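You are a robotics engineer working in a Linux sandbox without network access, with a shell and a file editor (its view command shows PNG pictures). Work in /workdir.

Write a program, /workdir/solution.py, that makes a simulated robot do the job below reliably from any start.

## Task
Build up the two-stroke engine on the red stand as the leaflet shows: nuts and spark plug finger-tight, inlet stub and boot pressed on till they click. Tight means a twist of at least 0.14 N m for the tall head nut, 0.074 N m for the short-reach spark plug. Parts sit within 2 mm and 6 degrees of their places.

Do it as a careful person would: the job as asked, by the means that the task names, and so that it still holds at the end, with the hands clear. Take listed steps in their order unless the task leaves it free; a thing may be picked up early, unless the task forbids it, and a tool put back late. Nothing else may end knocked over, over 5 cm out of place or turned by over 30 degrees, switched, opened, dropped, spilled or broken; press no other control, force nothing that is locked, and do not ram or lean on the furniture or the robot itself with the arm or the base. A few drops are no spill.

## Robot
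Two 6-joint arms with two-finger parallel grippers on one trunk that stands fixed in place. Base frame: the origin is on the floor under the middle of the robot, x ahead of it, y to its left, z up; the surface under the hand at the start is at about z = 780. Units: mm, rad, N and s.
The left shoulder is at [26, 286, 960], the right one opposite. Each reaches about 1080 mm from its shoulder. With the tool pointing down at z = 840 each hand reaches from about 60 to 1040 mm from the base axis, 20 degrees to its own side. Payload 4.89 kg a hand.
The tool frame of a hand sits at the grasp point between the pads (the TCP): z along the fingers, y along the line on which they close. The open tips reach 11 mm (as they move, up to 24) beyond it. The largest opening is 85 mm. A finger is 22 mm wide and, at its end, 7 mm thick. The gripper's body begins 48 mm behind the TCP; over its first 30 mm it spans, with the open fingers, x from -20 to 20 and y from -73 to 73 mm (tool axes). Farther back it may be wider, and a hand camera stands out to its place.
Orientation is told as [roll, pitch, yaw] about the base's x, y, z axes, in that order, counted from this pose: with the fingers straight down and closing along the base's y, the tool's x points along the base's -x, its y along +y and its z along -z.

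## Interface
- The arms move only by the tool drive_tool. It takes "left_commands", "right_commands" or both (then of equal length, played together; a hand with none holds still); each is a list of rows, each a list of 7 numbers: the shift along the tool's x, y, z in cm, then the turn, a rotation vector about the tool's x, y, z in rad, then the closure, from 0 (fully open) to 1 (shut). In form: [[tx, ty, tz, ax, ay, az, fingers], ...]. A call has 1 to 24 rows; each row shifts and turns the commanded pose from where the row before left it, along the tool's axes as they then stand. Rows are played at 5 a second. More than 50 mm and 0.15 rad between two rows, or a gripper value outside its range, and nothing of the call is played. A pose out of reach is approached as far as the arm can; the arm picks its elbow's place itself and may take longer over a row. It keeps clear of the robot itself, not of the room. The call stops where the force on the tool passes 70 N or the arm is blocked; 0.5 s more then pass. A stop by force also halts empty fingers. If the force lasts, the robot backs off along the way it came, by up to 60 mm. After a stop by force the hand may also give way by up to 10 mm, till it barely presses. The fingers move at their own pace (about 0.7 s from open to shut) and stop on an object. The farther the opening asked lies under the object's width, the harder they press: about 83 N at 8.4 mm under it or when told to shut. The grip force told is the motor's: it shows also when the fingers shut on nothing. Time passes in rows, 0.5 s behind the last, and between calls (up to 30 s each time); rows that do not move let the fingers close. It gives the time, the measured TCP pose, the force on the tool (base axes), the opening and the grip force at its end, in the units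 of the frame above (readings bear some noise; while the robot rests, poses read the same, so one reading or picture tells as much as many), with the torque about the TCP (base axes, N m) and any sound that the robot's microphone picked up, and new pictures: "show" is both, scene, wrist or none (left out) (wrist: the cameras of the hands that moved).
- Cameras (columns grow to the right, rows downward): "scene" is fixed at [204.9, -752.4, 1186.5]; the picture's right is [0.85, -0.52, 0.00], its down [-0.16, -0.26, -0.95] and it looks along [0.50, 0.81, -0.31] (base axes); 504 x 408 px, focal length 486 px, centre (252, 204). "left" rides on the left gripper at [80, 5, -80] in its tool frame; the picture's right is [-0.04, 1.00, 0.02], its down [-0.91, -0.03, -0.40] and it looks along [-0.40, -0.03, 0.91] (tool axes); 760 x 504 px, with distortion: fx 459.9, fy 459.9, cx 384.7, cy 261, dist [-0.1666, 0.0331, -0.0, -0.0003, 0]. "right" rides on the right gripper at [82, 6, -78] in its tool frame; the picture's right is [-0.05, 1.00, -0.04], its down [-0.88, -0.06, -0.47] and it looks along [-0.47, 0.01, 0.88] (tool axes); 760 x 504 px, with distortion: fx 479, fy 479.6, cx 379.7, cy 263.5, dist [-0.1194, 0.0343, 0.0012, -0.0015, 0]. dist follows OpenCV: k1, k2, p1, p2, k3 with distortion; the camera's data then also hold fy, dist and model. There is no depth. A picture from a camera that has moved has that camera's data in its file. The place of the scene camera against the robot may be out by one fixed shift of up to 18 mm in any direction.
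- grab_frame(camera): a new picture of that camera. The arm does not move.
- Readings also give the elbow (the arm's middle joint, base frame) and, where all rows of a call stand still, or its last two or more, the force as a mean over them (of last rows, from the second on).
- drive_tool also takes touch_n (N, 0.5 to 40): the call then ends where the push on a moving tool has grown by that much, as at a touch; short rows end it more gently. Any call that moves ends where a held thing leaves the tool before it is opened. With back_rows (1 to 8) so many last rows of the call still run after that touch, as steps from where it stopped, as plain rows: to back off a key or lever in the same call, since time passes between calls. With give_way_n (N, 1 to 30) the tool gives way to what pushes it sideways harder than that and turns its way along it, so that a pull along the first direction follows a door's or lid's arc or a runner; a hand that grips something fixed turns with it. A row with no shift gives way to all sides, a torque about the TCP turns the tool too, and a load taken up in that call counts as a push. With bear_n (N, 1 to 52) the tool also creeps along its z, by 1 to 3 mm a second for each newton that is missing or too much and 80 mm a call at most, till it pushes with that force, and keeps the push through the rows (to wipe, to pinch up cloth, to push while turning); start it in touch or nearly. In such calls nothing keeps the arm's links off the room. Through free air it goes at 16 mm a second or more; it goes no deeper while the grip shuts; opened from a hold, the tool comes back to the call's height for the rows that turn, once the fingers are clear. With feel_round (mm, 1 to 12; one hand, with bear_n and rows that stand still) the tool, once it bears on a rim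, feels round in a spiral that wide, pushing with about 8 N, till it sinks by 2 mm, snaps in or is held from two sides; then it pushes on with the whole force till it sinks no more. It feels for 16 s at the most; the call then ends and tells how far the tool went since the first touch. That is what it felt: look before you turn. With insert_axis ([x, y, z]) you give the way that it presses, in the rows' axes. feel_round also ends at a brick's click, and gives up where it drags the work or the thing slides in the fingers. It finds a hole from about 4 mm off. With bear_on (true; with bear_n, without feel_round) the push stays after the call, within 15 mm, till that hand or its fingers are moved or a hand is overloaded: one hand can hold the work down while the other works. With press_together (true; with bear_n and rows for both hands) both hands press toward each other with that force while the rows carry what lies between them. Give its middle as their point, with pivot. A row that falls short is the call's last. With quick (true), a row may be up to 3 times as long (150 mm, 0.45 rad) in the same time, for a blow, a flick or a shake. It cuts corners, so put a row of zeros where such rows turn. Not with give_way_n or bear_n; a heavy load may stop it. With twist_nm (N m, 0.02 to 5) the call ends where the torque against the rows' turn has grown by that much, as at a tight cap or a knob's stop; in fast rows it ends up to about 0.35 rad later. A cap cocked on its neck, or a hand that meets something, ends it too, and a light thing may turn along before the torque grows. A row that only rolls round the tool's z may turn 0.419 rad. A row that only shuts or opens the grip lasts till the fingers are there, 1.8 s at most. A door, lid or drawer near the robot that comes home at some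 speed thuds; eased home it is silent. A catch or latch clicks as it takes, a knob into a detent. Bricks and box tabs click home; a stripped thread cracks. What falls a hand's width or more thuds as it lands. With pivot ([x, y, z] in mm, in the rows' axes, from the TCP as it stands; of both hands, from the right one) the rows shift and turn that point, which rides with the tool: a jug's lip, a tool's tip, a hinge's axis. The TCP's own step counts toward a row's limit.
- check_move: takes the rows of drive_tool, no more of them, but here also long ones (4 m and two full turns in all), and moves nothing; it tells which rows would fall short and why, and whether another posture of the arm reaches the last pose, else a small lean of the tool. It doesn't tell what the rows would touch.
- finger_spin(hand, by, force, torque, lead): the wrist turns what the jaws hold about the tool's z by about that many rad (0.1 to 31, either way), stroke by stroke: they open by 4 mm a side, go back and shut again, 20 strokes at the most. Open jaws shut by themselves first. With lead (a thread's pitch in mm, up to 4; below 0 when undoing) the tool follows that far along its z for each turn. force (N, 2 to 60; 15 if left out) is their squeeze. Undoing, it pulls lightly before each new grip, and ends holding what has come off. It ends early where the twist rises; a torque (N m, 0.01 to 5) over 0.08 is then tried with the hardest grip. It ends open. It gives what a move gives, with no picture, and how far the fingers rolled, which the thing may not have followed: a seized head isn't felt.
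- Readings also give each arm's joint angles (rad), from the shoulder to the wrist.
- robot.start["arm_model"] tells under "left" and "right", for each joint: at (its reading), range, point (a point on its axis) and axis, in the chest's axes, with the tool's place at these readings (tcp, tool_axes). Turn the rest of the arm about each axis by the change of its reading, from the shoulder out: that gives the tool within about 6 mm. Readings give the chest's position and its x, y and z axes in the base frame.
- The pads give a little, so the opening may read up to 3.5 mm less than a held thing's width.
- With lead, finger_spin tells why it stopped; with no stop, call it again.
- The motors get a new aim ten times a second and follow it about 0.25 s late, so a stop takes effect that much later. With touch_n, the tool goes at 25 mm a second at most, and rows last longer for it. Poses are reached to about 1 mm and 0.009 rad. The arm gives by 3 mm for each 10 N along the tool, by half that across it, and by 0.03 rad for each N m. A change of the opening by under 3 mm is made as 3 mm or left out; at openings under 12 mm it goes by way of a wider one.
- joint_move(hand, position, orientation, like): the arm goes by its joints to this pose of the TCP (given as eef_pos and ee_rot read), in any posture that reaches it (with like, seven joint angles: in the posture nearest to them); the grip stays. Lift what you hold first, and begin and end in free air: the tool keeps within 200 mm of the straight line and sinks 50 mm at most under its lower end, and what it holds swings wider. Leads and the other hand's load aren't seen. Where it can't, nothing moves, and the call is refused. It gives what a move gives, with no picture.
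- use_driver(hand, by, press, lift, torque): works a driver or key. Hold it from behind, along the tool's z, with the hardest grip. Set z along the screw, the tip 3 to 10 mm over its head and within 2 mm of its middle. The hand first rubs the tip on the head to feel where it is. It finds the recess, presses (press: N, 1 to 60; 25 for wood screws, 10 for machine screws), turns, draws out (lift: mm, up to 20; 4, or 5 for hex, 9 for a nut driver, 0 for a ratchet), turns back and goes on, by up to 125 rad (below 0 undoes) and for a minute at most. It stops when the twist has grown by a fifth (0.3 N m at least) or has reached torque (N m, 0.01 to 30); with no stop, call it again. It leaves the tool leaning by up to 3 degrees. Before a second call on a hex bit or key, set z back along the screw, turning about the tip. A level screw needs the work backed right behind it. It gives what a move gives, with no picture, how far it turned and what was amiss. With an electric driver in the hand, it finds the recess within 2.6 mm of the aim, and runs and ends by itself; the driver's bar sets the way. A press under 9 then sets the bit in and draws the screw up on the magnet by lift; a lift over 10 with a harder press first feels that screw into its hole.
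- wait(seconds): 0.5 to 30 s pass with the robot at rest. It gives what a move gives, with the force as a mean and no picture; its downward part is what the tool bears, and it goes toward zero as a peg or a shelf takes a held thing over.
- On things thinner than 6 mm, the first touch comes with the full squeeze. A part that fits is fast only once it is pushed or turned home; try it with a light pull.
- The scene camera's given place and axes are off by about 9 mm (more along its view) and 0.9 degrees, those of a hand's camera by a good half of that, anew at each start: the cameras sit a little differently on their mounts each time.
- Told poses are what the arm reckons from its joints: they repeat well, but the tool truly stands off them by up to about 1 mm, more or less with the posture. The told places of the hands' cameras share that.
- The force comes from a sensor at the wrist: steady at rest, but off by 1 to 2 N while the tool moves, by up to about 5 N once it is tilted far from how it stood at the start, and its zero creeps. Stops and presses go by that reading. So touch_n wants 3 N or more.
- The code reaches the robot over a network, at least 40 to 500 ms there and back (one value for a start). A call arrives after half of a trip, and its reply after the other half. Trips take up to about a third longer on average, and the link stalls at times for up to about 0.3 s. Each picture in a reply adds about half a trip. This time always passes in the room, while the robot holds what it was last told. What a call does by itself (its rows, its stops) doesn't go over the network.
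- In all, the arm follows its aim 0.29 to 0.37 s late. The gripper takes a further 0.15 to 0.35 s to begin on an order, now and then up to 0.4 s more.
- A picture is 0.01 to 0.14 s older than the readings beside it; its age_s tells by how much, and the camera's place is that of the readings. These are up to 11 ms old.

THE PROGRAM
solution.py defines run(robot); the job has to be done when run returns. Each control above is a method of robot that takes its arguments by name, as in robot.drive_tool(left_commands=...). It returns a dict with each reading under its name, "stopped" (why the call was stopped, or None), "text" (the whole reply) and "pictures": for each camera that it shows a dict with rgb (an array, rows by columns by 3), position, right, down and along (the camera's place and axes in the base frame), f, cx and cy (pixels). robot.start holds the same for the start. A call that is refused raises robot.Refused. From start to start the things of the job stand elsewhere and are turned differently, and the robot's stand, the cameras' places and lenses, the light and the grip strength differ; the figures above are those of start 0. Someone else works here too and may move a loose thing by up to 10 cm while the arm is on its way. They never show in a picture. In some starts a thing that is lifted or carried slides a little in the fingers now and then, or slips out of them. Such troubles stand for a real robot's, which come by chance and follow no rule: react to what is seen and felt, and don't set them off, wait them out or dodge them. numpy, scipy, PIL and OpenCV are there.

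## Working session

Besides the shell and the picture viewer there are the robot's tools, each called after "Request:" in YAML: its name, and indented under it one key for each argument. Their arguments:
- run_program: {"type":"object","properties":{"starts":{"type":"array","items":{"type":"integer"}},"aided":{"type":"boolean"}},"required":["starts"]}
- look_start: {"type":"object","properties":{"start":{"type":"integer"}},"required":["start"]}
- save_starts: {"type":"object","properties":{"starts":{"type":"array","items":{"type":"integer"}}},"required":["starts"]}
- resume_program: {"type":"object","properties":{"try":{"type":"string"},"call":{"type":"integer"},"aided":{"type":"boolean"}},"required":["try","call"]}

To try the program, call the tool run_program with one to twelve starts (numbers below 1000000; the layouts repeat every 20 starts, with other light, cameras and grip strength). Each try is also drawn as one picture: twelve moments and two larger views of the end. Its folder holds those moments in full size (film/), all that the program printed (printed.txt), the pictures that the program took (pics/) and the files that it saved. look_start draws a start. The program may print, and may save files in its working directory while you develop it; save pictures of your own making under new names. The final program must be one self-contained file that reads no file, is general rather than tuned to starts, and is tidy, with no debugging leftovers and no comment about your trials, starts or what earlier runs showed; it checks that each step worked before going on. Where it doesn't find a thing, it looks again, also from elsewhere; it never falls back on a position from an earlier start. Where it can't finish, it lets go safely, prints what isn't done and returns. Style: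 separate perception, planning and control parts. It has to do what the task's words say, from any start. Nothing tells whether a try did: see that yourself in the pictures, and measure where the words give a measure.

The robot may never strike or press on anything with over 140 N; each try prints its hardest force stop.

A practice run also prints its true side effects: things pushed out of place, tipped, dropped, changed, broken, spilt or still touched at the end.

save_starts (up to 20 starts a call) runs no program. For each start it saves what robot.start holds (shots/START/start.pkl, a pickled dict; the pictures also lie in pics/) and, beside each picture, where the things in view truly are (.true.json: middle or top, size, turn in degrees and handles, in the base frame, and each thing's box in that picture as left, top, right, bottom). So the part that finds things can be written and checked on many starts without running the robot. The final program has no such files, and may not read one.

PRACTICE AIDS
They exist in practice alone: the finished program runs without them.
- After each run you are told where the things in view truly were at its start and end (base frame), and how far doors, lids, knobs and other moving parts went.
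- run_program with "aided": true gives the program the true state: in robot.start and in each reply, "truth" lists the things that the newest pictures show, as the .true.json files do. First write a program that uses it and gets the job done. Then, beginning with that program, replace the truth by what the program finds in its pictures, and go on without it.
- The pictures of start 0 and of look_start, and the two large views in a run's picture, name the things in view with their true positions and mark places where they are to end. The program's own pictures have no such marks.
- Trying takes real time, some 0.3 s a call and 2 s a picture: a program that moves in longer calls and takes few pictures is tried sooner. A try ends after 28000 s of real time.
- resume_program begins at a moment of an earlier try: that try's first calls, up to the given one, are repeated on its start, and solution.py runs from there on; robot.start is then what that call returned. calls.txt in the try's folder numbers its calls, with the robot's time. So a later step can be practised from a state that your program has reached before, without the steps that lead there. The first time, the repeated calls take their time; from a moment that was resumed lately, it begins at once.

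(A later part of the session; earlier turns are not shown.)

```bash
cd /workdir && wc -l src/*.py && cat mk.sh
```

```text
   114 src/a_geometry.py
   154 src/b_camera.py
   316 src/c_shapes.py
   108 src/d_fit.py
   240 src/e_search.py
   186 src/e_world.py
    69 src/f_plan.py
    83 src/f_room.py
   360 src/f_steps.py
   147 src/g_arm.py
   201 src/h_looks.py
   390 src/i_hands.py
    84 src/j_job.py
  2452 total
#!/bin/bash
# mk.sh            -> the final program;  mk.sh dev/x.py ... -> library + helpers + experiment
cd /workdir
if [ $# = 0 ]; then cat src/*.py > solution.py; else cat src/*.py dev/dbg.py "$@" > solution.py; fi
python3 -m py_compile solution.py
```

```bash
cd /workdir && cat src/f_steps.py src/j_job.py
```

```text
# =====================================================================================
# Planning: the leaflet's steps, and how to take each part to its seat
# =====================================================================================

@dataclass(eq=False)
class Step:
    """One part to be put on. Heights are those of the part's foot over its seat."""
    kind: Kind
    seat: tuple                 # in the engine's frame
    meets: float                # height at which it meets the stud, spigot or hole that guides it
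    rests: float = 0.0          # height at which it stays till it is pressed or turned home
    may_fall: float = 0.0       # how far it may slide down by itself, where the fingers can't follow
    slack: float = 3.0          # height at which it may seem to stand when it has been pressed down again
    pushed: float = 0.0         # force with which it is pushed onto its seat before the fingers let go
    on: Kind = CRANKCASE        # the part that centres it
    pitch: float = 0.0          # of its thread
    torque: float = 0.0         # N m; well over the least that counts as tight
    clicks: bool = False
    snug: bool = False          # whether it has to be taken again by its top and pushed the last of the way


STEPS = [
    Step(REED, (INLET[0], 0, 55), 25, may_fall=16, pushed=8),
    Step(STUB, (INLET[0], 0, 84), 11, rests=1.3, on=REED, clicks=True),
    *[Step(DOWEL, (x, y, 87), 103, may_fall=90, snug=True) for x, y in STUDS[:2]],
    Step(BASE_GASKET, (0, 0, 92), 98, may_fall=40, slack=10),
    Step(BARREL, (0, 0, 80.2), 96.8, pushed=15),
    Step(HEAD_GASKET, (0, 0, 159.2), 30.8, may_fall=12),
    Step(HEAD, (0, 0, 160.4), 29.6),
    *[Step(WASHER, (x, y, 178.4), 11.6, may_fall=9.0) for x, y in STUDS],
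    *[Step(NUT, (x, y, 180), 10, rests=5.4, pitch=1.0, torque=0.26) for x, y in STUDS],
    Step(PLUG, (0, 0, 161.3), 10.3, rests=7.4, on=HEAD, pitch=1.25, torque=0.16),
    Step(BOOT, (0, 0, 197.4), 24.9, rests=1.5, on=PLUG, clicks=True),
]


@dataclass(frozen=True)
class Grip:
    """A way to hold a part, told by a spot on its axis (or in its wall) that comes between the pads."""
    width: float
    angle: float                # between the fingers and the axis; the camera is on the low side if above 0
    height: float               # of the spot over the part's foot
    past: float                 # how far the tips go past the spot
    aside: float                # how far the spot lies toward the camera
    cost: float
    sides: int = 24             # from how many sides round the axis it can be taken
    wall: float = 0.0           # the spot's distance from the axis
    endwise: bool = False       # whether the pads press on the part's two ends
    phase: float = 0.0          # where round the axis the first of its sides is
    scraping: bool = False      # whether the tips' corners scrape a flat thing off the ground; that is a weak hold


def grips(width, angles, heights, pasts, asides=(0,), cost=0.0, wall=0.0, **rest):
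    """Every mix of these choices, with the camera on either side. Later choices cost more."""
    found = []
    for choice in product(*map(enumerate, (angles, heights, pasts, asides))):
        ranks, (angle, height, past, aside) = zip(*choice)
        for sign in (1, -1):
            extra = 0.5 * sum(ranks) + 0.3 * (sign * angle < 0)
            found.append(Grip(width, sign * angle, height, past, sign * aside, cost + extra, wall=sign * wall, **rest))


ACROSS = np.pi / 2
SCRAPES = [Grip(15, angle, 3.7, 3.3, -8, cost, scraping=True) for angle, cost in ((-1.2, 10.0), (-1.0, 14.0))]
GASKET_GRIPS = (grips(76, [0], [0], [3.2], sides=4) + grips(76, [0.25, 0.45], [0], [4], cost=1.5, sides=4)
                + grips(76, [0.7, 0.95], [0], [3], [0, -6], 4.0, sides=4)
                + grips(76, [0], [0], [3.2, 2], [0, 10, 20], 4.0, sides=4) + [replace(grip, width=76, sides=4) for grip in SCRAPES])
GRIPS = {
    REED: grips(21.7, [0], [33], [2.5]) + grips(21.7, [0.6, 1.0], [35], [3.5], [7], 1.0)
    + grips(46, [0, 0.6, 0.9, 1.25, 1.75, 2.3, 2.7], [27], [4], [0, 7], 1.5, sides=2)
    + grips(40, [0, 0.6, 0.9, 1.25, 1.75, 2.3, 2.7], [27], [4], [0, 7], 1.5, sides=2, phase=ACROSS),
    STUB: grips(30.6, [0], [17, 24], [5], [0, 6]) + grips(30.6, [0.5, 0.85, 1.1], [22], [4], cost=1.0)
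    + grips(30.6, [ACROSS, 2.3], [16], [4], cost=2.0) + grips(32, [ACROSS], [16], [0], cost=2.0, endwise=True),
    DOWEL: grips(9.9, [0.5], [10.5, 11.5], [2.5], [4, 7]) + grips(9.9, [0], [9, 12], [3], [0, 7], 1.0)
    + grips(9.9, [1.25, ACROSS, 1.0, 0.7], [9], [1.5], cost=1.0) + grips(14, [ACROSS], [7], [1], [0, 7], 2.0, endwise=True),
    BASE_GASKET: GASKET_GRIPS,
    BARREL: grips(24.4, [0], [59], [4], sides=4, wall=29.8) + grips(24.4, [0.3, 0.45], [66], [4], cost=1.5, sides=4, wall=29.8),
    HEAD_GASKET: GASKET_GRIPS,
    HEAD: grips(22.9, [0], [17], [4], sides=2, wall=30.8) + grips(22.9, [0.3, 0.45], [19], [4], cost=1.5, sides=2, wall=30.8),
    WASHER: grips(15, [0], [0], [2], [0, 4, 7]) + grips(15, [0.5, 0.9], [0.8], [2], cost=3.0) + SCRAPES,
    NUT: grips(14, [0, 0.5], [14], [5, 2], [0, 7]) + grips(14, [1.25, 1.07], [10, 13], [1.5])
    + grips(14, [1.25, 1.07], [15.5], [1.5], cost=7.0)
    + grips(14, [ACROSS], [10], [1.5], [0, 8, -8, 13, -13], 1.0) + grips(14, [2.07, 2.3], [7], [1], cost=1.5)
    + grips(14, [0.7, 2.45], [10], [1], cost=3.5) + grips(20, [ACROSS], [10], [1, -2.5], [0, 7], 1.5, endwise=True),
    PLUG: grips(12.4, [0], [46], [6]) + grips(12.4, [1.07, 0.85, 1.25], [42, 47], [4, 1.5])
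    + grips(12.4, [ACROSS], [40], [2], [0, 8], 1.5) + grips(23, [ACROSS], [22], [3], [0, 7, -7], 2.0)
    + grips(61, [ACROSS], [30.5], [3], [0, 7], 3.0, endwise=True),
    BOOT: grips(19, [0], [38], [6]) + grips(19, [1.07, 0.85, 1.25], [33, 37], [4, 1.5])
    + grips(20.6, [ACROSS, 2.07, 2.3], [20, 10, 32], [3], cost=1.5) + grips(44, [ACROSS], [22], [2], [0, 7], 8.0, endwise=True),
}
RIGHTING_GRIPS = {              # across the whole casting, where the jaws open that far
    BARREL: grips(84, [2.3, 2.55], [23], [5], sides=2, phase=ACROSS) + grips(84, [0.8, 1.0], [66], [5], sides=2, phase=ACROSS),
    HEAD: grips(84, [2.45], [6], [4], sides=4),
}
SQUEEZE = {STUB: 4.5, BOOT: 5, HEAD_GASKET: 3, BARREL: 4.5, HEAD: 4.5, REED: 7, DOWEL: 8, WASHER: 7, NUT: 8, PLUG: 8}
PRESSES = {                     # where the fingertips go on a part's top to press it down
    REED: grips(12, [0], [40], [0]),
    STUB: grips(20, [0], [32], [0]),
    DOWEL: grips(9.9, [0.5, 0.7], [13], [2.5], [4, 0]),
    BASE_GASKET: grips(52, [0, 0.3], [1.2], [0], sides=4),
    BARREL: grips(44, [0, 0.3], [79], [0], sides=4),
    HEAD_GASKET: grips(46, [0, 0.3], [1.2], [0], sides=4),
    HEAD: grips(46, [0, 0.3], [23.6], [0], sides=4),
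    WASHER: grips(7.5, [0], [1.6], [0]),
    BOOT: grips(0, [0], [44], [0]),
}
CRAMP = {7: 0.0, 4: 0.3, 2.5: 0.8, 1.5: 2.0, 0.5: 5.0, 0: 9.0, -1.5: 20.0}   # cost of having so many mm to spare


@dataclass
class Grasp:
    grip: Grip
    held: Pose                  # the part in the tool's frame
    cost: float
    opening: float = OPEN

    @property
    def width(self):
        return self.grip.width * self.held.scale

    def tool_at(self, part):
        tool = part @ self.held.inverse()
        return Pose(tool.p, tool.R)


@dataclass
class Placing:
    part: Pose
    fall: float                 # how far over that pose the fingers have to let go
    cost: float


@dataclass
class Transfer:
    cost: float = np.inf
    thing: Thing = None
    grasp: Grasp = None
    placing: Placing = None
    to_seat: bool = True


def cheapest(options, default=None):
    return min(options, key=lambda option: option.cost, default=default)


def by_cost(options):
    return sorted(options, key=lambda option: option.cost)


def grasps(thing, choices):
    """The ways to put these grips on the thing from above with the fingers closing about level, the best first."""
    pose, found = thing.pose, []
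    for grip in choices:
        first = heading(pose.R[2]) if grip.sides > 4 else grip.phase
        for k in range(grip.sides):
            R = tool_axes(first + 2 * np.pi * k / grip.sides, grip.angle) @ turn_z(ACROSS * grip.endwise)
            _, closing, down = (pose.R @ R)[2]
            if abs(closing) < 0.36 and down < (-0.3 if grip.scraping else -0.6):
                spot = (UP * grip.height + grip.wall * R[:, 1]) * pose.scale
                tool = Pose(spot - R @ [grip.aside, 0, tip_reach(grip.width * pose.scale) - grip.past], R)
                cost = grip.cost + 12 * abs(closing) + 3 * (1 + down) * grip.endwise
                found.append(Grasp(grip, replace(tool.inverse(), scale=pose.scale), cost))
    return by_cost(found)


def makeshifts(thing):
    """Holds between any two opposite points of the thing. They are just good enough to get it out of a corner."""
    for yaw, lean in product(np.arange(24) * np.pi / 12, (0, -0.45, 0.45, -0.8, 0.8, -1.1)):
        R = tool_axes(heading(thing.pose.axis) + yaw, lean)
        skin = thing.skin @ R
        one, other = (skin[np.abs(skin[:, 1] - end) < 0.5].mean(0) for end in (skin[:, 1].min(), skin[:, 1].max()))
        skew, width, stagger = np.abs(other - one)
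        slant, play, past = np.hypot(skew, stagger) / width, 8 - skew / 2, 2.5 + stagger / 2
        if slant < 0.35 and play > 0 and width < OPEN - 4:
            for side in (0, 1, -1):
                tool = Pose(R @ ((one + other) / 2 - [side * play, 0, tip_reach(width) - past]), R)
                grip = Grip(width / thing.pose.scale, 0, 0, past, side * play, 5 + 12 * slant + abs(lean) + abs(side))
                yield Grasp(grip, tool.inverse() @ thing.pose, grip.cost)


def with_room(grasp, thing, linkage, relief, gaps=(8, 4)):
    """The grasp with the opening that fits where the thing lies, and what that costs; None if there is no room."""
    tool, found = grasp.tool_at(thing.pose), []
    if grasp.width < OPEN - 1.5 and linkage.reaches(tool) and linkage.reaches(tool.shifted(UP * 40)):
        shut = arm_points(linkage, tool, grasp.width)
        for gap, extra in zip(gaps, (0.0, 0.8)):
            opening = min(grasp.width + gap, OPEN)
            points = arm_points(linkage, tool, opening)
            for margin, cramp in CRAMP.items():
                if relief.rise(points, margin) < 0.6 and relief.rise(shut, min(margin, 0)) < 0.6:
                    found.append(replace(grasp, opening=opening, cost=grasp.cost + extra + cramp + linkage.strain(tool)))
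                    break
    return cheapest(found)


def placings(grasp, poses, may_fall, linkage, relief):
    """Those of the poses to which the part can be taken when it is held so."""
    for pose in poses:
        tool = grasp.tool_at(pose)
        above = tool.shifted(UP * (relief.heights(pose.p[None], 40)[0] + 15 - pose.p[2]))
        if linkage.reaches(tool) and linkage.reaches(above):
            points = arm_points(linkage, tool, min(grasp.width + 7, OPEN))
            least = max(0.0, relief.rise(arm_points(linkage, tool, grasp.width)))
            blind = relief.rise(above(np.linspace(CAMERA, grasp.held(UP * 5), 40)), 4) > 0
            strain = linkage.strain(above) + 10 * max(0.0, tool.axis[2] + 0.4) + 1.5 * blind
            for margin in (7, 4, 2.5, 1.5):
                fall = max(least, relief.rise(points, margin))
                if fall <= may_fall + 0.6:
                    yield Placing(pose, fall, CRAMP[margin] + 0.12 * fall + strain)


def rests_for(thing, grasp):
    """The poses, each over the origin, in which the thing may be set down when it is held so."""
    kind = thing.kind
    if kind is REED:            # it lies in several ways, and stands upright only in its nest
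        lying = np.radians(list(zip(kind.tilts, kind.sides))[1:-1])
        turns = [turn_y(tilt) @ turn_z(half - side) for tilt, side in lying for half in (0, np.pi)]
    else:
        aim = thing.pose.tilt - ACROSS if kind is BARREL else min(thing.pose.tilt, ACROSS)
        tilt = min(np.radians(kind.tilts), key=lambda tilt: abs(tilt - aim))
        if kind is HEAD:        # it is stood on an edge, from which it tips onto its foot
            tilt = 1.13
        turns = [turn_y(tilt) @ turn_z(-heading(grasp.held.R[2] if grasp.grip.angle else -thing.pose.R[2]))]
    return [resting(kind, R, thing.pose.scale) for R in turns if R[2] @ grasp.held.R[2] < -0.2]


def following(tool, before, after):
    """The tool's pose for a thing that turns out to lie otherwise."""
    R = rolled_like(before.kind, after.pose, before.pose).R @ before.pose.R.T
    return Pose(after.middle + R @ (tool.p - before.middle), R @ tool.R)


def turned_about(pose, middle, count):
    """The pose, turned in so many even steps about the upright through a point."""
    turns = [turn_z(2 * np.pi * k / count) for k in range(count)]
    return [Pose(middle - R @ middle, R) @ pose for R in turns]


def bracing(bench, linkage, point, way, busy):
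    """A pose in which shut fingers hold the tray down against a push at a point, clear of the `busy` places."""
    tray, busy = bench.boards[TRAY].pose, KDTree(busy)
    relief = bench.relief(tray.p, 1.0)
    spots = tray(grid(UP * BOARD_Z, 96, 6))
    spots = spots[(relief.heights(spots, 13) < spots[:, 2] + 0.5) & (norm(spots - point) > 130)]
    for spot in sorted(spots, key=lambda spot: norm(np.cross(spot - point, way)) + 0.3 * norm(spot - point)):
        patch = Thing(TRAY, Pose(spot))
        for grasp in grasps(patch, grips(0, [0.3, 0.55], [5.5], [0], sides=12)):
            tool = grasp.tool_at(patch.pose)
            points = arm_points(linkage, tool, 0)
            if linkage.reaches(tool) and relief.rise(points, 2.5) < 0.6:
                if all(np.isinf(busy.query(points + UP * z, distance_upper_bound=30)[0]).all() for z in (0, 60, 120)):
                    return tool


class Planner:
    """Chooses, for one step and one arm, which thing to take, how, and where to."""

    def __init__(self, bench, step, linkage, failed=()):
        self.bench, self.step, self.linkage, self.failed = bench, step, linkage, failed
        seat = bench.seat(step).shifted(UP * step.rests * bench.engine.scale)
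        self.seats = turned_about(seat, seat.p, step.kind.folds or 24)
        self.relief = bench.relief(seat.p, 0.5)
        self._placings = {}

    def ranked(self, thing, options):
        """These ways to take the thing, the best first; those like one that has failed in this step count as worse."""
        def penalty(grasp):
            return sum((grip == grasp.grip) + (grasp.tool_at(thing.pose).R[:, 1] @ tool.R[:, 1]) ** 8 for grip, tool in self.failed)

        return by_cost(replace(grasp, cost=grasp.cost + penalty(grasp)) for grasp in options)

    def roomy(self, thing, options, relief):
        return by_cost(filter(None, (with_room(grasp, thing, self.linkage, relief) for grasp in self.ranked(thing, options))))

    def pressing(self, gaps=(0,)):
        """How to put the fingertips on the seated part; None if there is no room for that."""
        part = Thing(self.step.kind, self.bench.seat(self.step).shifted(UP * 2))
        options = (with_room(grasp, part, self.linkage, self.relief, gaps) for grasp in grasps(part, PRESSES[part.kind]))
        return cheapest(filter(None, options))

    def placing(self, grasp):
        return cheapest(placings(grasp, self.seats, self.step.may_fall * self.bench.engine.scale, self.linkage, self.relief))

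    def direct(self, thing, relief):
        """The best way to take the thing straight to its seat."""
        best = Transfer()
        for grasp in self.ranked(thing, grasps(thing, GRIPS[thing.kind])):
            key = (grasp.grip, tuple(grasp.held.R[0].round(2)) if thing.kind.folds else None)
            if grasp.cost >= best.cost:
                break
            if key not in self._placings:
                self._placings[key] = not grasp.grip.scraping and self.placing(grasp)
            placing = self._placings[key]
            grasp = placing and grasp.cost + placing.cost < best.cost and with_room(grasp, thing, self.linkage, relief)
            if grasp and grasp.cost + placing.cost < best.cost:
                best = Transfer(grasp.cost + placing.cost, thing, grasp)
        return replace(best, placing=self.placing(best.grasp)) if best.grasp else best

    def carries(self, thing, options, spots, relief):
        """The ways to take the thing with one of these grasps to one of these spots, the best first."""
        found = []
        for grasp, (spot, crowding) in product(options, spots):
            for rest in [pose for rest in rests_for(thing, grasp) for pose in turned_about(rest.shifted(spot), spot, 8)]:
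                way = relief.rise(rest(thing.kind.shape.skin)) < 8 and cheapest(placings(grasp, [rest], 1.5, self.linkage, relief))
                if way:
                    found.append(Transfer(2.0 + grasp.cost + crowding + way.cost, thing, grasp, way, False))
        return by_cost(found)

    def moves(self, thing):
        """The ways to take the thing to a free spot, the best first, and the relief round those spots."""
        kind, relief = thing.kind, self.bench.relief(thing.middle, 0.5, thing)
        options = self.roomy(thing, grasps(thing, GRIPS[kind]), relief)[:3]
        if kind not in PERCHES and cheapest(options, Transfer()).cost > 6:
            options += self.roomy(thing, makeshifts(thing), relief)[:3]
        spots = self.bench.free_perches(thing) if kind in PERCHES else self.bench.free_spots(thing, 3)
        relief = self.bench.relief(spots[0][0], 0.5, thing) if spots else None
        return self.carries(thing, options, spots, relief), relief

    def righting(self, thing):
        """The best way to set a toppled casting down again about where it lies, a stage nearer to upright."""
        relief, place = self.bench.relief(thing.middle, 0.5, thing), at_height(thing.middle, thing.skin[:, 2].min() + 5)
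        options = self.roomy(thing, grasps(thing, RIGHTING_GRIPS[thing.kind]), relief)[:6]
        spots = [(spot, norm(spot - place) / 50) for spot in grid(place, 30, 30) if place[2] < relief.table_z + 20]
        return cheapest(self.carries(thing, options, spots, relief), Transfer())

    def detour(self, thing, twice=True):
        """The best way to move the thing to a free spot, from which it is easier to take to its seat."""
        def costed(moves, then):
            return [replace(move, cost=move.cost + then(Thing(thing.kind, move.placing.part)).cost) for move in moves]

        moves, relief = self.moves(thing)
        righted, head_down = ([move for move in moves if (move.placing.part.tilt > 1.7) == down] for down in (False, True))
        best = cheapest([Transfer(), *costed(righted[:16], lambda moved: self.direct(moved, relief))])
        if twice and best.cost > 12:
            best = cheapest([best, *costed(head_down[:8], lambda moved: self.detour(moved, False))])
        return best

    def choose(self):
        things = self.bench.of_kind(self.step.kind)
        best = cheapest([self.direct(thing, self.bench.relief(thing.middle, 0.5, thing)) for thing in things], Transfer())
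        for thing in things:
            if thing.kind in CASTINGS:
                best = best if best.thing else self.righting(thing)
            elif best.cost > 5:
                best = cheapest([best, self.detour(thing)])
        for thing, other in product(things, self.bench.loose):
            if best.cost > 7 and 0 < norm(other.middle - thing.middle) < 70 and len(other.kind.tilts) > 1:
                best = cheapest([best, self.clearing(thing, other)])
        return best

    def clearing(self, thing, other):
        """Moves another thing out of the way of the one that is wanted."""
        freed = self.direct(thing, self.bench.relief(thing.middle, 0.5, thing, other))
        if freed.cost > 4.5:
            return Transfer()
        move = cheapest(self.moves(other)[0], Transfer())
        return replace(move, cost=move.cost + freed.cost)


# =====================================================================================
# The job
# =====================================================================================

def fetch(fitter, step, failed):
    """Takes up one part of the step's kind, if need be by way of a free spot. Returns how it can go on its seat."""
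    bench = fitter.bench
    for _ in range(16):
        fitter.locate(step.kind)
        for arm in fitter.by_preference():
            planner = Planner(bench, step, arm.linkage, failed)
            transfer = planner.choose()
            if transfer.thing:
                break
        try:
            if transfer.thing:
                fitter.use(arm.side)
                fitter.take(transfer.thing, transfer.grasp)
                if transfer.to_seat:
                    return planner.placing(fitter.load.grasp) or transfer.placing
                fitter.put_down(fitter.load.grasp.tool_at(transfer.placing.part), transfer.placing.part)
            else:
                fitter.make_room(step.kind)
        except Moved as news:
            print(f"  {news}")
        except Setback as setback:
            print(f"  {setback}")
            fitter.free_hand()
            if transfer.thing:
                failed.append((transfer.grasp.grip, transfer.grasp.tool_at(transfer.thing.pose)))
            if step.kind in SMALL_PARTS and not fitter.astray:
                fitter.survey_tray()
    raise Unfinished(f"the {step.kind.name} could not be taken")


def carry_out(fitter, step):
    """Does one step of the leaflet, and sees that the part sits as it should."""
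    bench = fitter.bench
    fitter.use("right" if step.kind in SMALL_PARTS else "left")
    for arm in fitter.arms.values():
        arm.clicked = False
    offset, failed = None, []       # the part's pose relative to its seat, once it is seen there
    for _ in range(6):
        redone = placed = offset is not None
        fastened = False
        try:
            if not placed:
                fitter.put_on(step, fetch(fitter, step, failed))
                placed = True
            if step.pitch:
                fitter.screw_home(step, offset.p[2] if redone else step.rests)
            elif step.snug:
                fitter.push_home(step, offset.p[2] if redone else step.rests)
            elif step.clicks or redone:
                fitter.press_on(step, offset.p[2] if redone else step.meets)
            fastened = True
        except Setback as setback:
            print(f"  {setback}")
            fitter.free_hand()
        offset = fitter.inspect(step, placed)
        if offset is None:
            fitter.astray = Thing(step.kind, bench.seat(step)) if placed else fitter.astray
            continue
        fitter.astray = None
        needs_fastening = step.clicks or step.pitch or (step.snug and not redone)
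        if offset.p[2] < (step.slack if redone else 1.7) and (fastened or not needs_fastening):
            bench.fitted[step] = bench.engine.inverse() @ bench.seat(step) @ offset
            return
    raise Unfinished(f"the {step.kind.name} does not get onto its seat")


def run(robot):
    fitter = Fitter(robot)
    try:
        fitter.survey()
        for step in STEPS:
            carry_out(fitter, step)
            print(f"{step.kind.name}: on")
    except Exception as reason:     # whatever it is, the hand has to let go safely
        left = [step.kind.name for step in STEPS if not fitter.bench or step not in fitter.bench.fitted]
        print(f"Stopped: {reason}. Not done: {', '.join(left)}.")
        fitter.free_hand()
    with suppress(Setback):
        fitter.park()
```

```bash
cd /workdir && cat src/c_shapes.py
```

```text
# =====================================================================================
# Perception: shapes of the parts, at nominal size, with the origin at the foot of the axis
# =====================================================================================

def disc(diameter, x=0.0, y=0.0, sides=None):
    sides = sides or int(np.clip(4 * round(diameter / 3), 16, 48))
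    angles = (np.arange(sides) + 0.5) * 2 * np.pi / sides
    return np.c_[np.cos(angles), np.sin(angles)] * diameter / 2 / np.cos(np.pi / sides) + [x, y]


def slab(width, depth, radius=0.0, x=0.0, y=0.0):
    """Outline of a rectangle with rounded corners."""
    outline = []
    for k, corner in enumerate([(1, 1), (-1, 1), (-1, -1), (1, -1)]):
        angles = np.pi / 2 * (k + np.linspace(0, 1, 3 + int(radius / 3) if radius else 1))
        middle = np.multiply(corner, [width / 2 - radius, depth / 2 - radius])
        outline.append(middle + radius * np.c_[np.cos(angles), np.sin(angles)])
    return np.vstack(outline) + [x, y]


class Shape:
    """A body made of convex prisms, with the edges that a camera can see on it."""

    def __init__(self, spacing=2.0, detail=50):
        self.spacing, self.detail = spacing, detail
        self.planes, self.corners = [], []
        self.edges = np.zeros((0, 4, 3))        # place, tangent and the two faces' normals
        self.sharp = np.zeros(0, bool)
        self.skin = np.zeros((0, 3))

    def _along(self, a, b):
        count = max(1, int(round(norm(b - a) / self.spacing)))
        return a + np.outer((np.arange(count) + 0.5) / count, b - a)

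    def _edge(self, a, b, one, other, sharp):
        rows = [(p, unit(b - a), one, other) for p in self._along(a, b)]
        self.edges = np.concatenate([self.edges, rows])
        self.sharp = np.r_[self.sharp, [sharp] * len(rows)]

    def solid(self, outline, low, high, shows="top sides bottom", frame=Pose(np.zeros(3)), taper=1.0):
        """Adds a prism. `shows` names those of its edges that stand out in a picture."""
        middle = outline.mean(0)
        foot = frame(np.c_[outline, np.full(len(outline), low)])
        top = frame(np.c_[middle + (outline - middle) * taper, np.full(len(outline), high)])
        walls = unit(np.cross(np.roll(foot, -1, 0) - foot, top - foot))
        normals = np.vstack([walls, frame.axis, -frame.axis])
        self.planes.append((normals, np.sum(normals * np.vstack([foot, top[0], foot[0]]), 1)))
        self.corners.append(np.vstack([foot, top]))
        for i, wall in enumerate(walls):
            j = (i + 1) % len(walls)
            lines = {"top": (top[i], top[j], frame.axis, True),
                     "bottom": (foot[i], foot[j], -frame.axis, True),
                     "sides": (foot[i], top[i], walls[i - 1], wall @ walls[i - 1] < 0.6)}
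            for name, (a, b, beside, sharp) in lines.items():
                self.skin = np.vstack([self.skin, a, self._along(a, b)])
                if name in shows:
                    self._edge(a, b, wall, beside, sharp)
        return self

    def mark(self, outline, z, facing=1, frame=Pose(np.zeros(3))):
        """Adds an outline that lies in a face, such as the rim of a hole."""
        ring = frame(np.c_[outline, np.full(len(outline), z)])
        for a, b in zip(ring, np.roll(ring, -1, 0)):
            self._edge(a, b, facing * frame.axis, facing * frame.axis, True)
        return self

    def join(self, other, frame=Pose(np.zeros(3))):
        """Adds another shape of the same scale."""
        for normals, offsets in other.planes:
            self.planes.append((normals @ frame.R.T, offsets + normals @ frame.R.T @ frame.p))
        self.corners += [frame(corners) for corners in other.corners]
        edges = other.edges @ frame.R.T
        edges[:, 0] += frame.p
        self.edges, self.sharp = np.concatenate([self.edges, edges]), np.r_[self.sharp, other.sharp]
        self.skin = np.vstack([self.skin, frame(other.skin)])
        return self

    def near(self, point, radius):
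        """The same body, with only the edges round a point."""
        part, keep = copy(self), norm(self.edges[:, 0] - point) < radius
        part.edges, part.sharp = self.edges[keep], self.sharp[keep]
        return part

    @cached_property
    def balls(self):
        """The middle and radius of a ball round each prism."""
        middles = np.array([corners.mean(0) for corners in self.corners])
        return middles, np.array([norm(corners - middle).max() for corners, middle in zip(self.corners, middles)])

    def hides(self, points, eye, margin=-0.25):
        """Which points the body covers, seen from eye."""
        hidden = np.zeros(len(points), bool)
        if not len(points):
            return hidden
        sight, centre, (middles, radii) = unit(eye - points), points.mean(0), self.balls
        off_sight = norm(np.cross(middles - centre, unit(eye - centre)))
        for normals, offsets in compress(self.planes, off_sight < radii + norm(points - centre).max()):
            rate = sight @ normals.T
            rate[np.abs(rate) < 1e-9] = 1e-9
            meet = (offsets + margin - points @ normals.T) / rate
            enter = np.where(rate < 0, meet, 0).max(1)
            hidden |= np.maximum(enter, 0) < np.where(rate > 0, meet, np.inf).min(1)
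        return hidden

    def outline_from(self, eye, most=2000):
        """Places and tangents of the edges that are visible from eye."""
        facing = np.einsum("nij,nj->ni", self.edges[:, 2:], eye - self.edges[:, 0]) > 0
        edges = self.edges[np.where(self.sharp, facing.any(1), facing[:, 0] != facing[:, 1])]
        edges = edges[np.linspace(0, len(edges) - 1, min(most, len(edges))).round().astype(int)]
        edges = edges[~self.hides(edges[:, 0], eye)]
        return edges[:, 0], edges[:, 1]

    def distance(self, points):
        """A lower bound of each point's distance from the body, below zero inside it."""
        return np.min([(points @ normals.T - offsets).max(-1) for normals, offsets in self.planes], 0)


STUDS = np.array([(-28.0, -28.0), (28.0, 28.0), (28.0, -28.0), (-28.0, 28.0)])   # dowels go on the first two
INLET = np.array([74.0, 0.0, 80.0])
BOARD_Z, DECK_Z, STUD_TOP_Z = 9.0, 92.0, 190.0
NEST = Pose(np.array([-72.0, 78.5, BOARD_Z]))                # the middle of the floor of the walled nest on the tray
NEST_ROOM, NEST_WALL, NEST_DEPTH = (13.25, 15.75), 6.5, 19.5   # half sizes inside; the low walls' thickness and height
WASHER_POSTS = [(x, -99.8, 18.0) for x in (-84.0, -40.0, 4.0, 48.0)]
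FLAT_PEG = (73.5, 20.0, 18.5)
FACING_FRONT = Pose(np.zeros(3), turn([np.pi / 2, 0, 0]))


def crankcase_shape():
    shape = Shape(3.0, 130)
    shape.solid(slab(210, 150, 0, 14), 0, 12, "top")
    shape.solid(slab(82, 82, 13), 12, DECK_Z, "top").mark(disc(47.4), DECK_Z)
    shape.solid(disc(40), DECK_Z, 116.6, "top sides")
    shape.solid(slab(44, 50, 1, INLET[0]), 25, INLET[2], "top").mark(slab(25.5, 31.5, 1, INLET[0]), INLET[2])
    shape.solid(slab(160, 50, 0, 25), 25, 56, "")
    shape.solid(disc(56, 0, 45), -66, -41, "", FACING_FRONT).solid(disc(13, 0, 45), 41, 66, "", FACING_FRONT)
    for k, (x, y) in enumerate(STUDS):
        shape.solid(disc(5.6, x, y), DECK_Z, 174, "sides").solid(disc(6, x, y), 174, STUD_TOP_Z, "top sides")
        if k < 2:
            shape.mark(disc(10.3, x, y), DECK_Z)
    return shape


def drilled(shape, hole, bore, z, facing=1):
    """The shape, with the rims of its bore and of the holes for the studs in one face."""
    for x, y in STUDS:
        shape.mark(disc(hole, x, y), z, facing)
    return shape.mark(disc(bore), z, facing)


def plate_shape(side, radius, height, hole, bore, bevel=0.0, bottom=0.0):
    return drilled(Shape().solid(slab(side, side, radius), bottom, height - bevel, "top"), hole, bore, height)


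def barrel_shape():
    shape = plate_shape(84, 13, 79, 10.3, 40.4, 1.1, 13.2).solid(slab(76, 76, 10), 12, 13.2, "").solid(disc(45), 0, 12, "")
    drilled(shape, 10.3, 45, 12, -1).mark(slab(84, 84, 13), 13.2, -1).mark(disc(45), 0, -1).mark(disc(41), 0, -1)
    shape.solid(disc(27, 0, 36.8), 42, 53.8, "top sides", FACING_FRONT).mark(disc(20.7, 0, 36.8), 53.8, 1, FACING_FRONT)
    return shape.solid(slab(47, 12.5, 0, 0, 36.8), 50.5, 53.8, frame=FACING_FRONT)


def head_shape():
    shape = drilled(Shape().solid(slab(84, 84, 14), 0, 8, "top"), 7, 14.7, 0, -1).mark(slab(84, 84, 14), 0, -1)
    for x, y in STUDS:
        shape.solid(disc(16.6, x, y), 8, 17.6, "top").mark(disc(7, x, y), 18)
    shape.solid(disc(23), 8, 11.2, "top").mark(disc(14.7), 11.2)
    fins = [(25, x, y) for x in (-29, 29) for y in (-14, -7, 0, 7, 14)]
    fins += [(29, 0, side * y) for side in (-1, 1) for y in (21, 28, 35, 40.6)]
    for length, x, y in fins:
        shape.solid(slab(length, 2, 0, x, y), 8, 23.6, "top")
    return shape


def reed_shape():
    shape = Shape().solid(slab(40, 46, 5), 25, 29, "top bottom")
    shape.solid(disc(21.7), 29, 40, "top sides").mark(disc(17), 40)
    wedge = np.array([(-2.0, 0.0), (2.0, 0.0), (12.0, 25.0), (-12.0, 25.0)])
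    return shape.solid(wedge, -15, 15, frame=FACING_FRONT)


def tube_shape(outer, inner, height, spacing):
    return Shape(spacing).solid(disc(outer), 0, height).mark(disc(inner), height).mark(disc(inner), 0, -1)


def nut_shape():
    shape = Shape(1.2).solid(disc(13.7), 0, 1.3).solid(disc(12, sides=6), 2.0, 19.6)
    return shape.mark(disc(6), 20).mark(disc(7.6), 0, -1)


def plug_shape():
    shape = Shape(1.2).solid(disc(13.6), 0, 10.3, "sides bottom").solid(disc(19.2), 10.3, 18, "sides bottom")
    shape.solid(disc(20.6, sides=6), 18, 26).solid(disc(12.4), 26, 52, "sides")
    return shape.solid(disc(12.4), 52, 54, "sides", taper=0.55).solid(disc(6), 54, 61, "top sides")


def boot_shape():
    shape = Shape().solid(disc(20.6), 0, 26, "sides bottom").mark(disc(13), 0, -1)
    shape.solid(disc(20.6), 26, 29, "sides", taper=0.87).solid(disc(18), 29, 42, "sides")
    return shape.solid(disc(18), 42, 44, "top sides", taper=0.83)


def stub_shape():
    return tube_shape(30.6, 22.4, 32, 2.0).solid(disc(30.7), 19.7, 27.1, "top bottom")


def tray_shape():
    """The board for the small parts, with its posts, pegs and nests."""
    shape = Shape(3.0, 120).solid(slab(229, 259), 0, BOARD_Z, "top")
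    for x, y, top in WASHER_POSTS:
        shape.solid(disc(11, x, y), BOARD_Z, top, "").solid(disc(4.5, x, -51.5), BOARD_Z, 16.5, "")
    for diameter, x, y, top in [(4, -84.5, -2, 15), (4, -40.5, -2, 15), (10, *FLAT_PEG), (18, 0, 78, 14), (24.5, 74, 88, 21.5)]:
        shape.solid(disc(diameter, x, y), BOARD_Z, top, "top")
    for side in (-1, 1):
        shape.solid(slab(NEST_WALL, 39.5, 0, side * 16.5, 0), 0, 26.5, "top", NEST)
        shape.solid(slab(26.5, NEST_WALL, 0, 0, side * 19), 0, NEST_DEPTH, "top", NEST)
    return shape


def rack_shape():
    """The board for the large parts. The origin is under the base gasket, and x points away from the head gasket."""
    return Shape(3.0, 120).solid(slab(260, 283, 0, -70, 76.5), 0, BOARD_Z, "top")


@dataclass(eq=False)
class Kind:
    """What the things of one sort look like, and how they may be found."""
    name: str
    shape: Shape
    tint: tuple                 # redness and yellowness
    step: float                 # how finely it has to be searched for
    sure: float                 # score from which it counts as found
    folds: int = 0              # into how many like sectors it parts round its axis; 0 if it is round
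    tilts: tuple = (0,)         # degrees from upright at which it can rest
    sides: tuple = (0, 0)       # for each of these, degrees round its axis to the side that is then down
    perches: tuple = (0,)       # heights over the ground at which it rests
    twists: tuple = ()          # degrees round its axis that leave it looking nearly the same
    waist: float = 0.0          # height about which it looks nearly the same end for end; 0 if there is none

    @cached_property
    def height(self):
        return self.shape.skin[:, 2].max()

    @cached_property
    def radius(self):
        return norm(self.shape.skin[:, :2]).max()

    @property
    def middle(self):
        return UP * self.height / 2


GREY, BRASS, WOOD = (0.02, 0.06), (0.2, 0.62), (0.2, 0.42)
CRANKCASE = Kind("crankcase", crankcase_shape(), GREY, 9, 0.5, 1)
TRAY = Kind("tray", tray_shape(), WOOD, 9, 0.45, 2, twists=(180,))
RACK = Kind("rack", rack_shape(), WOOD, 9, 0.45, 1)
TRESTLE = Kind("trestle", Shape(3.0).solid(slab(26, 84), 0, 24, ""), WOOD, 9, 0.45, 2)    # under each gasket
REED = Kind("reed block", reed_shape(), GREY, 5, 0.5, 2, (0, 54, 72, 130, 138, 180), (0, 0, 90, 0, 90, 0),
            twists=(90,), waist=27)
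STUB = Kind("inlet stub", stub_shape(), (0.07, 0.13), 4, 0.5, 0, (0, 90), waist=16)
DOWEL = Kind("dowel", tube_shape(9.7, 6.4, 14, 1.2), BRASS, 2.5, 0.48, 0, (0, 90))
BASE_GASKET = Kind("base gasket", plate_shape(76, 10, 1.2, 10.6, 49), (-0.38, 0.11), 6, 0.55, 4, perches=(5, 24))
BARREL = Kind("barrel", barrel_shape(), GREY, 6, 0.5, 1, (0, 90, 180), (0, 0, 0), (0, 9), (90, 180, 270))
HEAD_GASKET = Kind("head gasket", plate_shape(76, 10, 1.2, 7, 41.5), (0.55, 0.62), 6, 0.55, 4, perches=(5, 24))
HEAD = Kind("head", head_shape(), GREY, 5, 0.42, 2, (0, 180), perches=(5, 20), twists=(90,))
WASHER = Kind("washer", Shape(1.2).solid(disc(15), 0, 1.6, "top").mark(disc(6.8), 1.6), GREY, 3, 0.55, perches=(0, 9))
NUT = Kind("nut", nut_shape(), BRASS, 3, 0.375, 0, (0, 91.5), twists=(30,), waist=9.8)
PLUG = Kind("spark plug", plug_shape(), GREY, 4, 0.38, 0, (0, 90), twists=(30,), waist=30.5)
BOOT = Kind("boot", boot_shape(), (1.45, 0.55), 4, 0.42, 0, (0, 90), waist=22)
LEAFLET_ROOM = Shape(50.0).solid(slab(500, 400, 0, 250, 0), 0, 340, "")     # it stands somewhere behind the engine
GASKETS, CASTINGS = (BASE_GASKET, HEAD_GASKET), (BARREL, HEAD)
PERCHES = {WASHER: (TRAY, [FLAT_PEG, *WASHER_POSTS]), **{kind: (kind, [(0, 0, 24)]) for kind in GASKETS}}


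@dataclass(eq=False)
class Thing:
    kind: Kind
    pose: Pose
    score: float = 0.0          # how well the pictures bear it out

    @property
    def middle(self):
        return self.pose(self.kind.middle)

    @property
    def skin(self):
        return self.pose(self.kind.shape.skin)

    @property
    def sureness(self):
        return self.score / self.kind.sure


OPEN = 85.0


def tip_reach(width):
    """How far the fingertips stand out beyond the TCP at this opening."""
    return np.interp(width, [0, 8, 15, 30, 50, 70, 85], [23.8, 24.2, 24.2, 23.4, 20.7, 16.2, 10.6])


def finger_boxes(width):
    """The finger on the tool's +y side, as boxes of (half width, y from, y to, z from, z to)."""
    face, tip = width / 2, tip_reach(width)
    return [(11, face, face + 7.5, tip - 38, tip), (8, face + 7, face + 14, tip - 38, tip - 4),
            (14, face + 3, face + 31, tip - 62, tip - 38), (20, 0, face + 31, -78, -48)]


def mask_hand(view, tool, width):
    """Marks the part of the picture that the fingers cover."""
    for half, near, far, back, tip in finger_boxes(width)[:3]:
        corners = np.array([(x, y, z) for x in (-half, half) for y in (near, far) for z in (back, tip)])
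        for side in (1, -1):
            pixels = view.project(tool(corners * [1, side, 1]))
            cv2.fillConvexPoly(view.free, cv2.convexHull(pixels.round().astype(np.int32)), 0)
    view.free = cv2.erode(view.free, np.ones((7, 7)))
```

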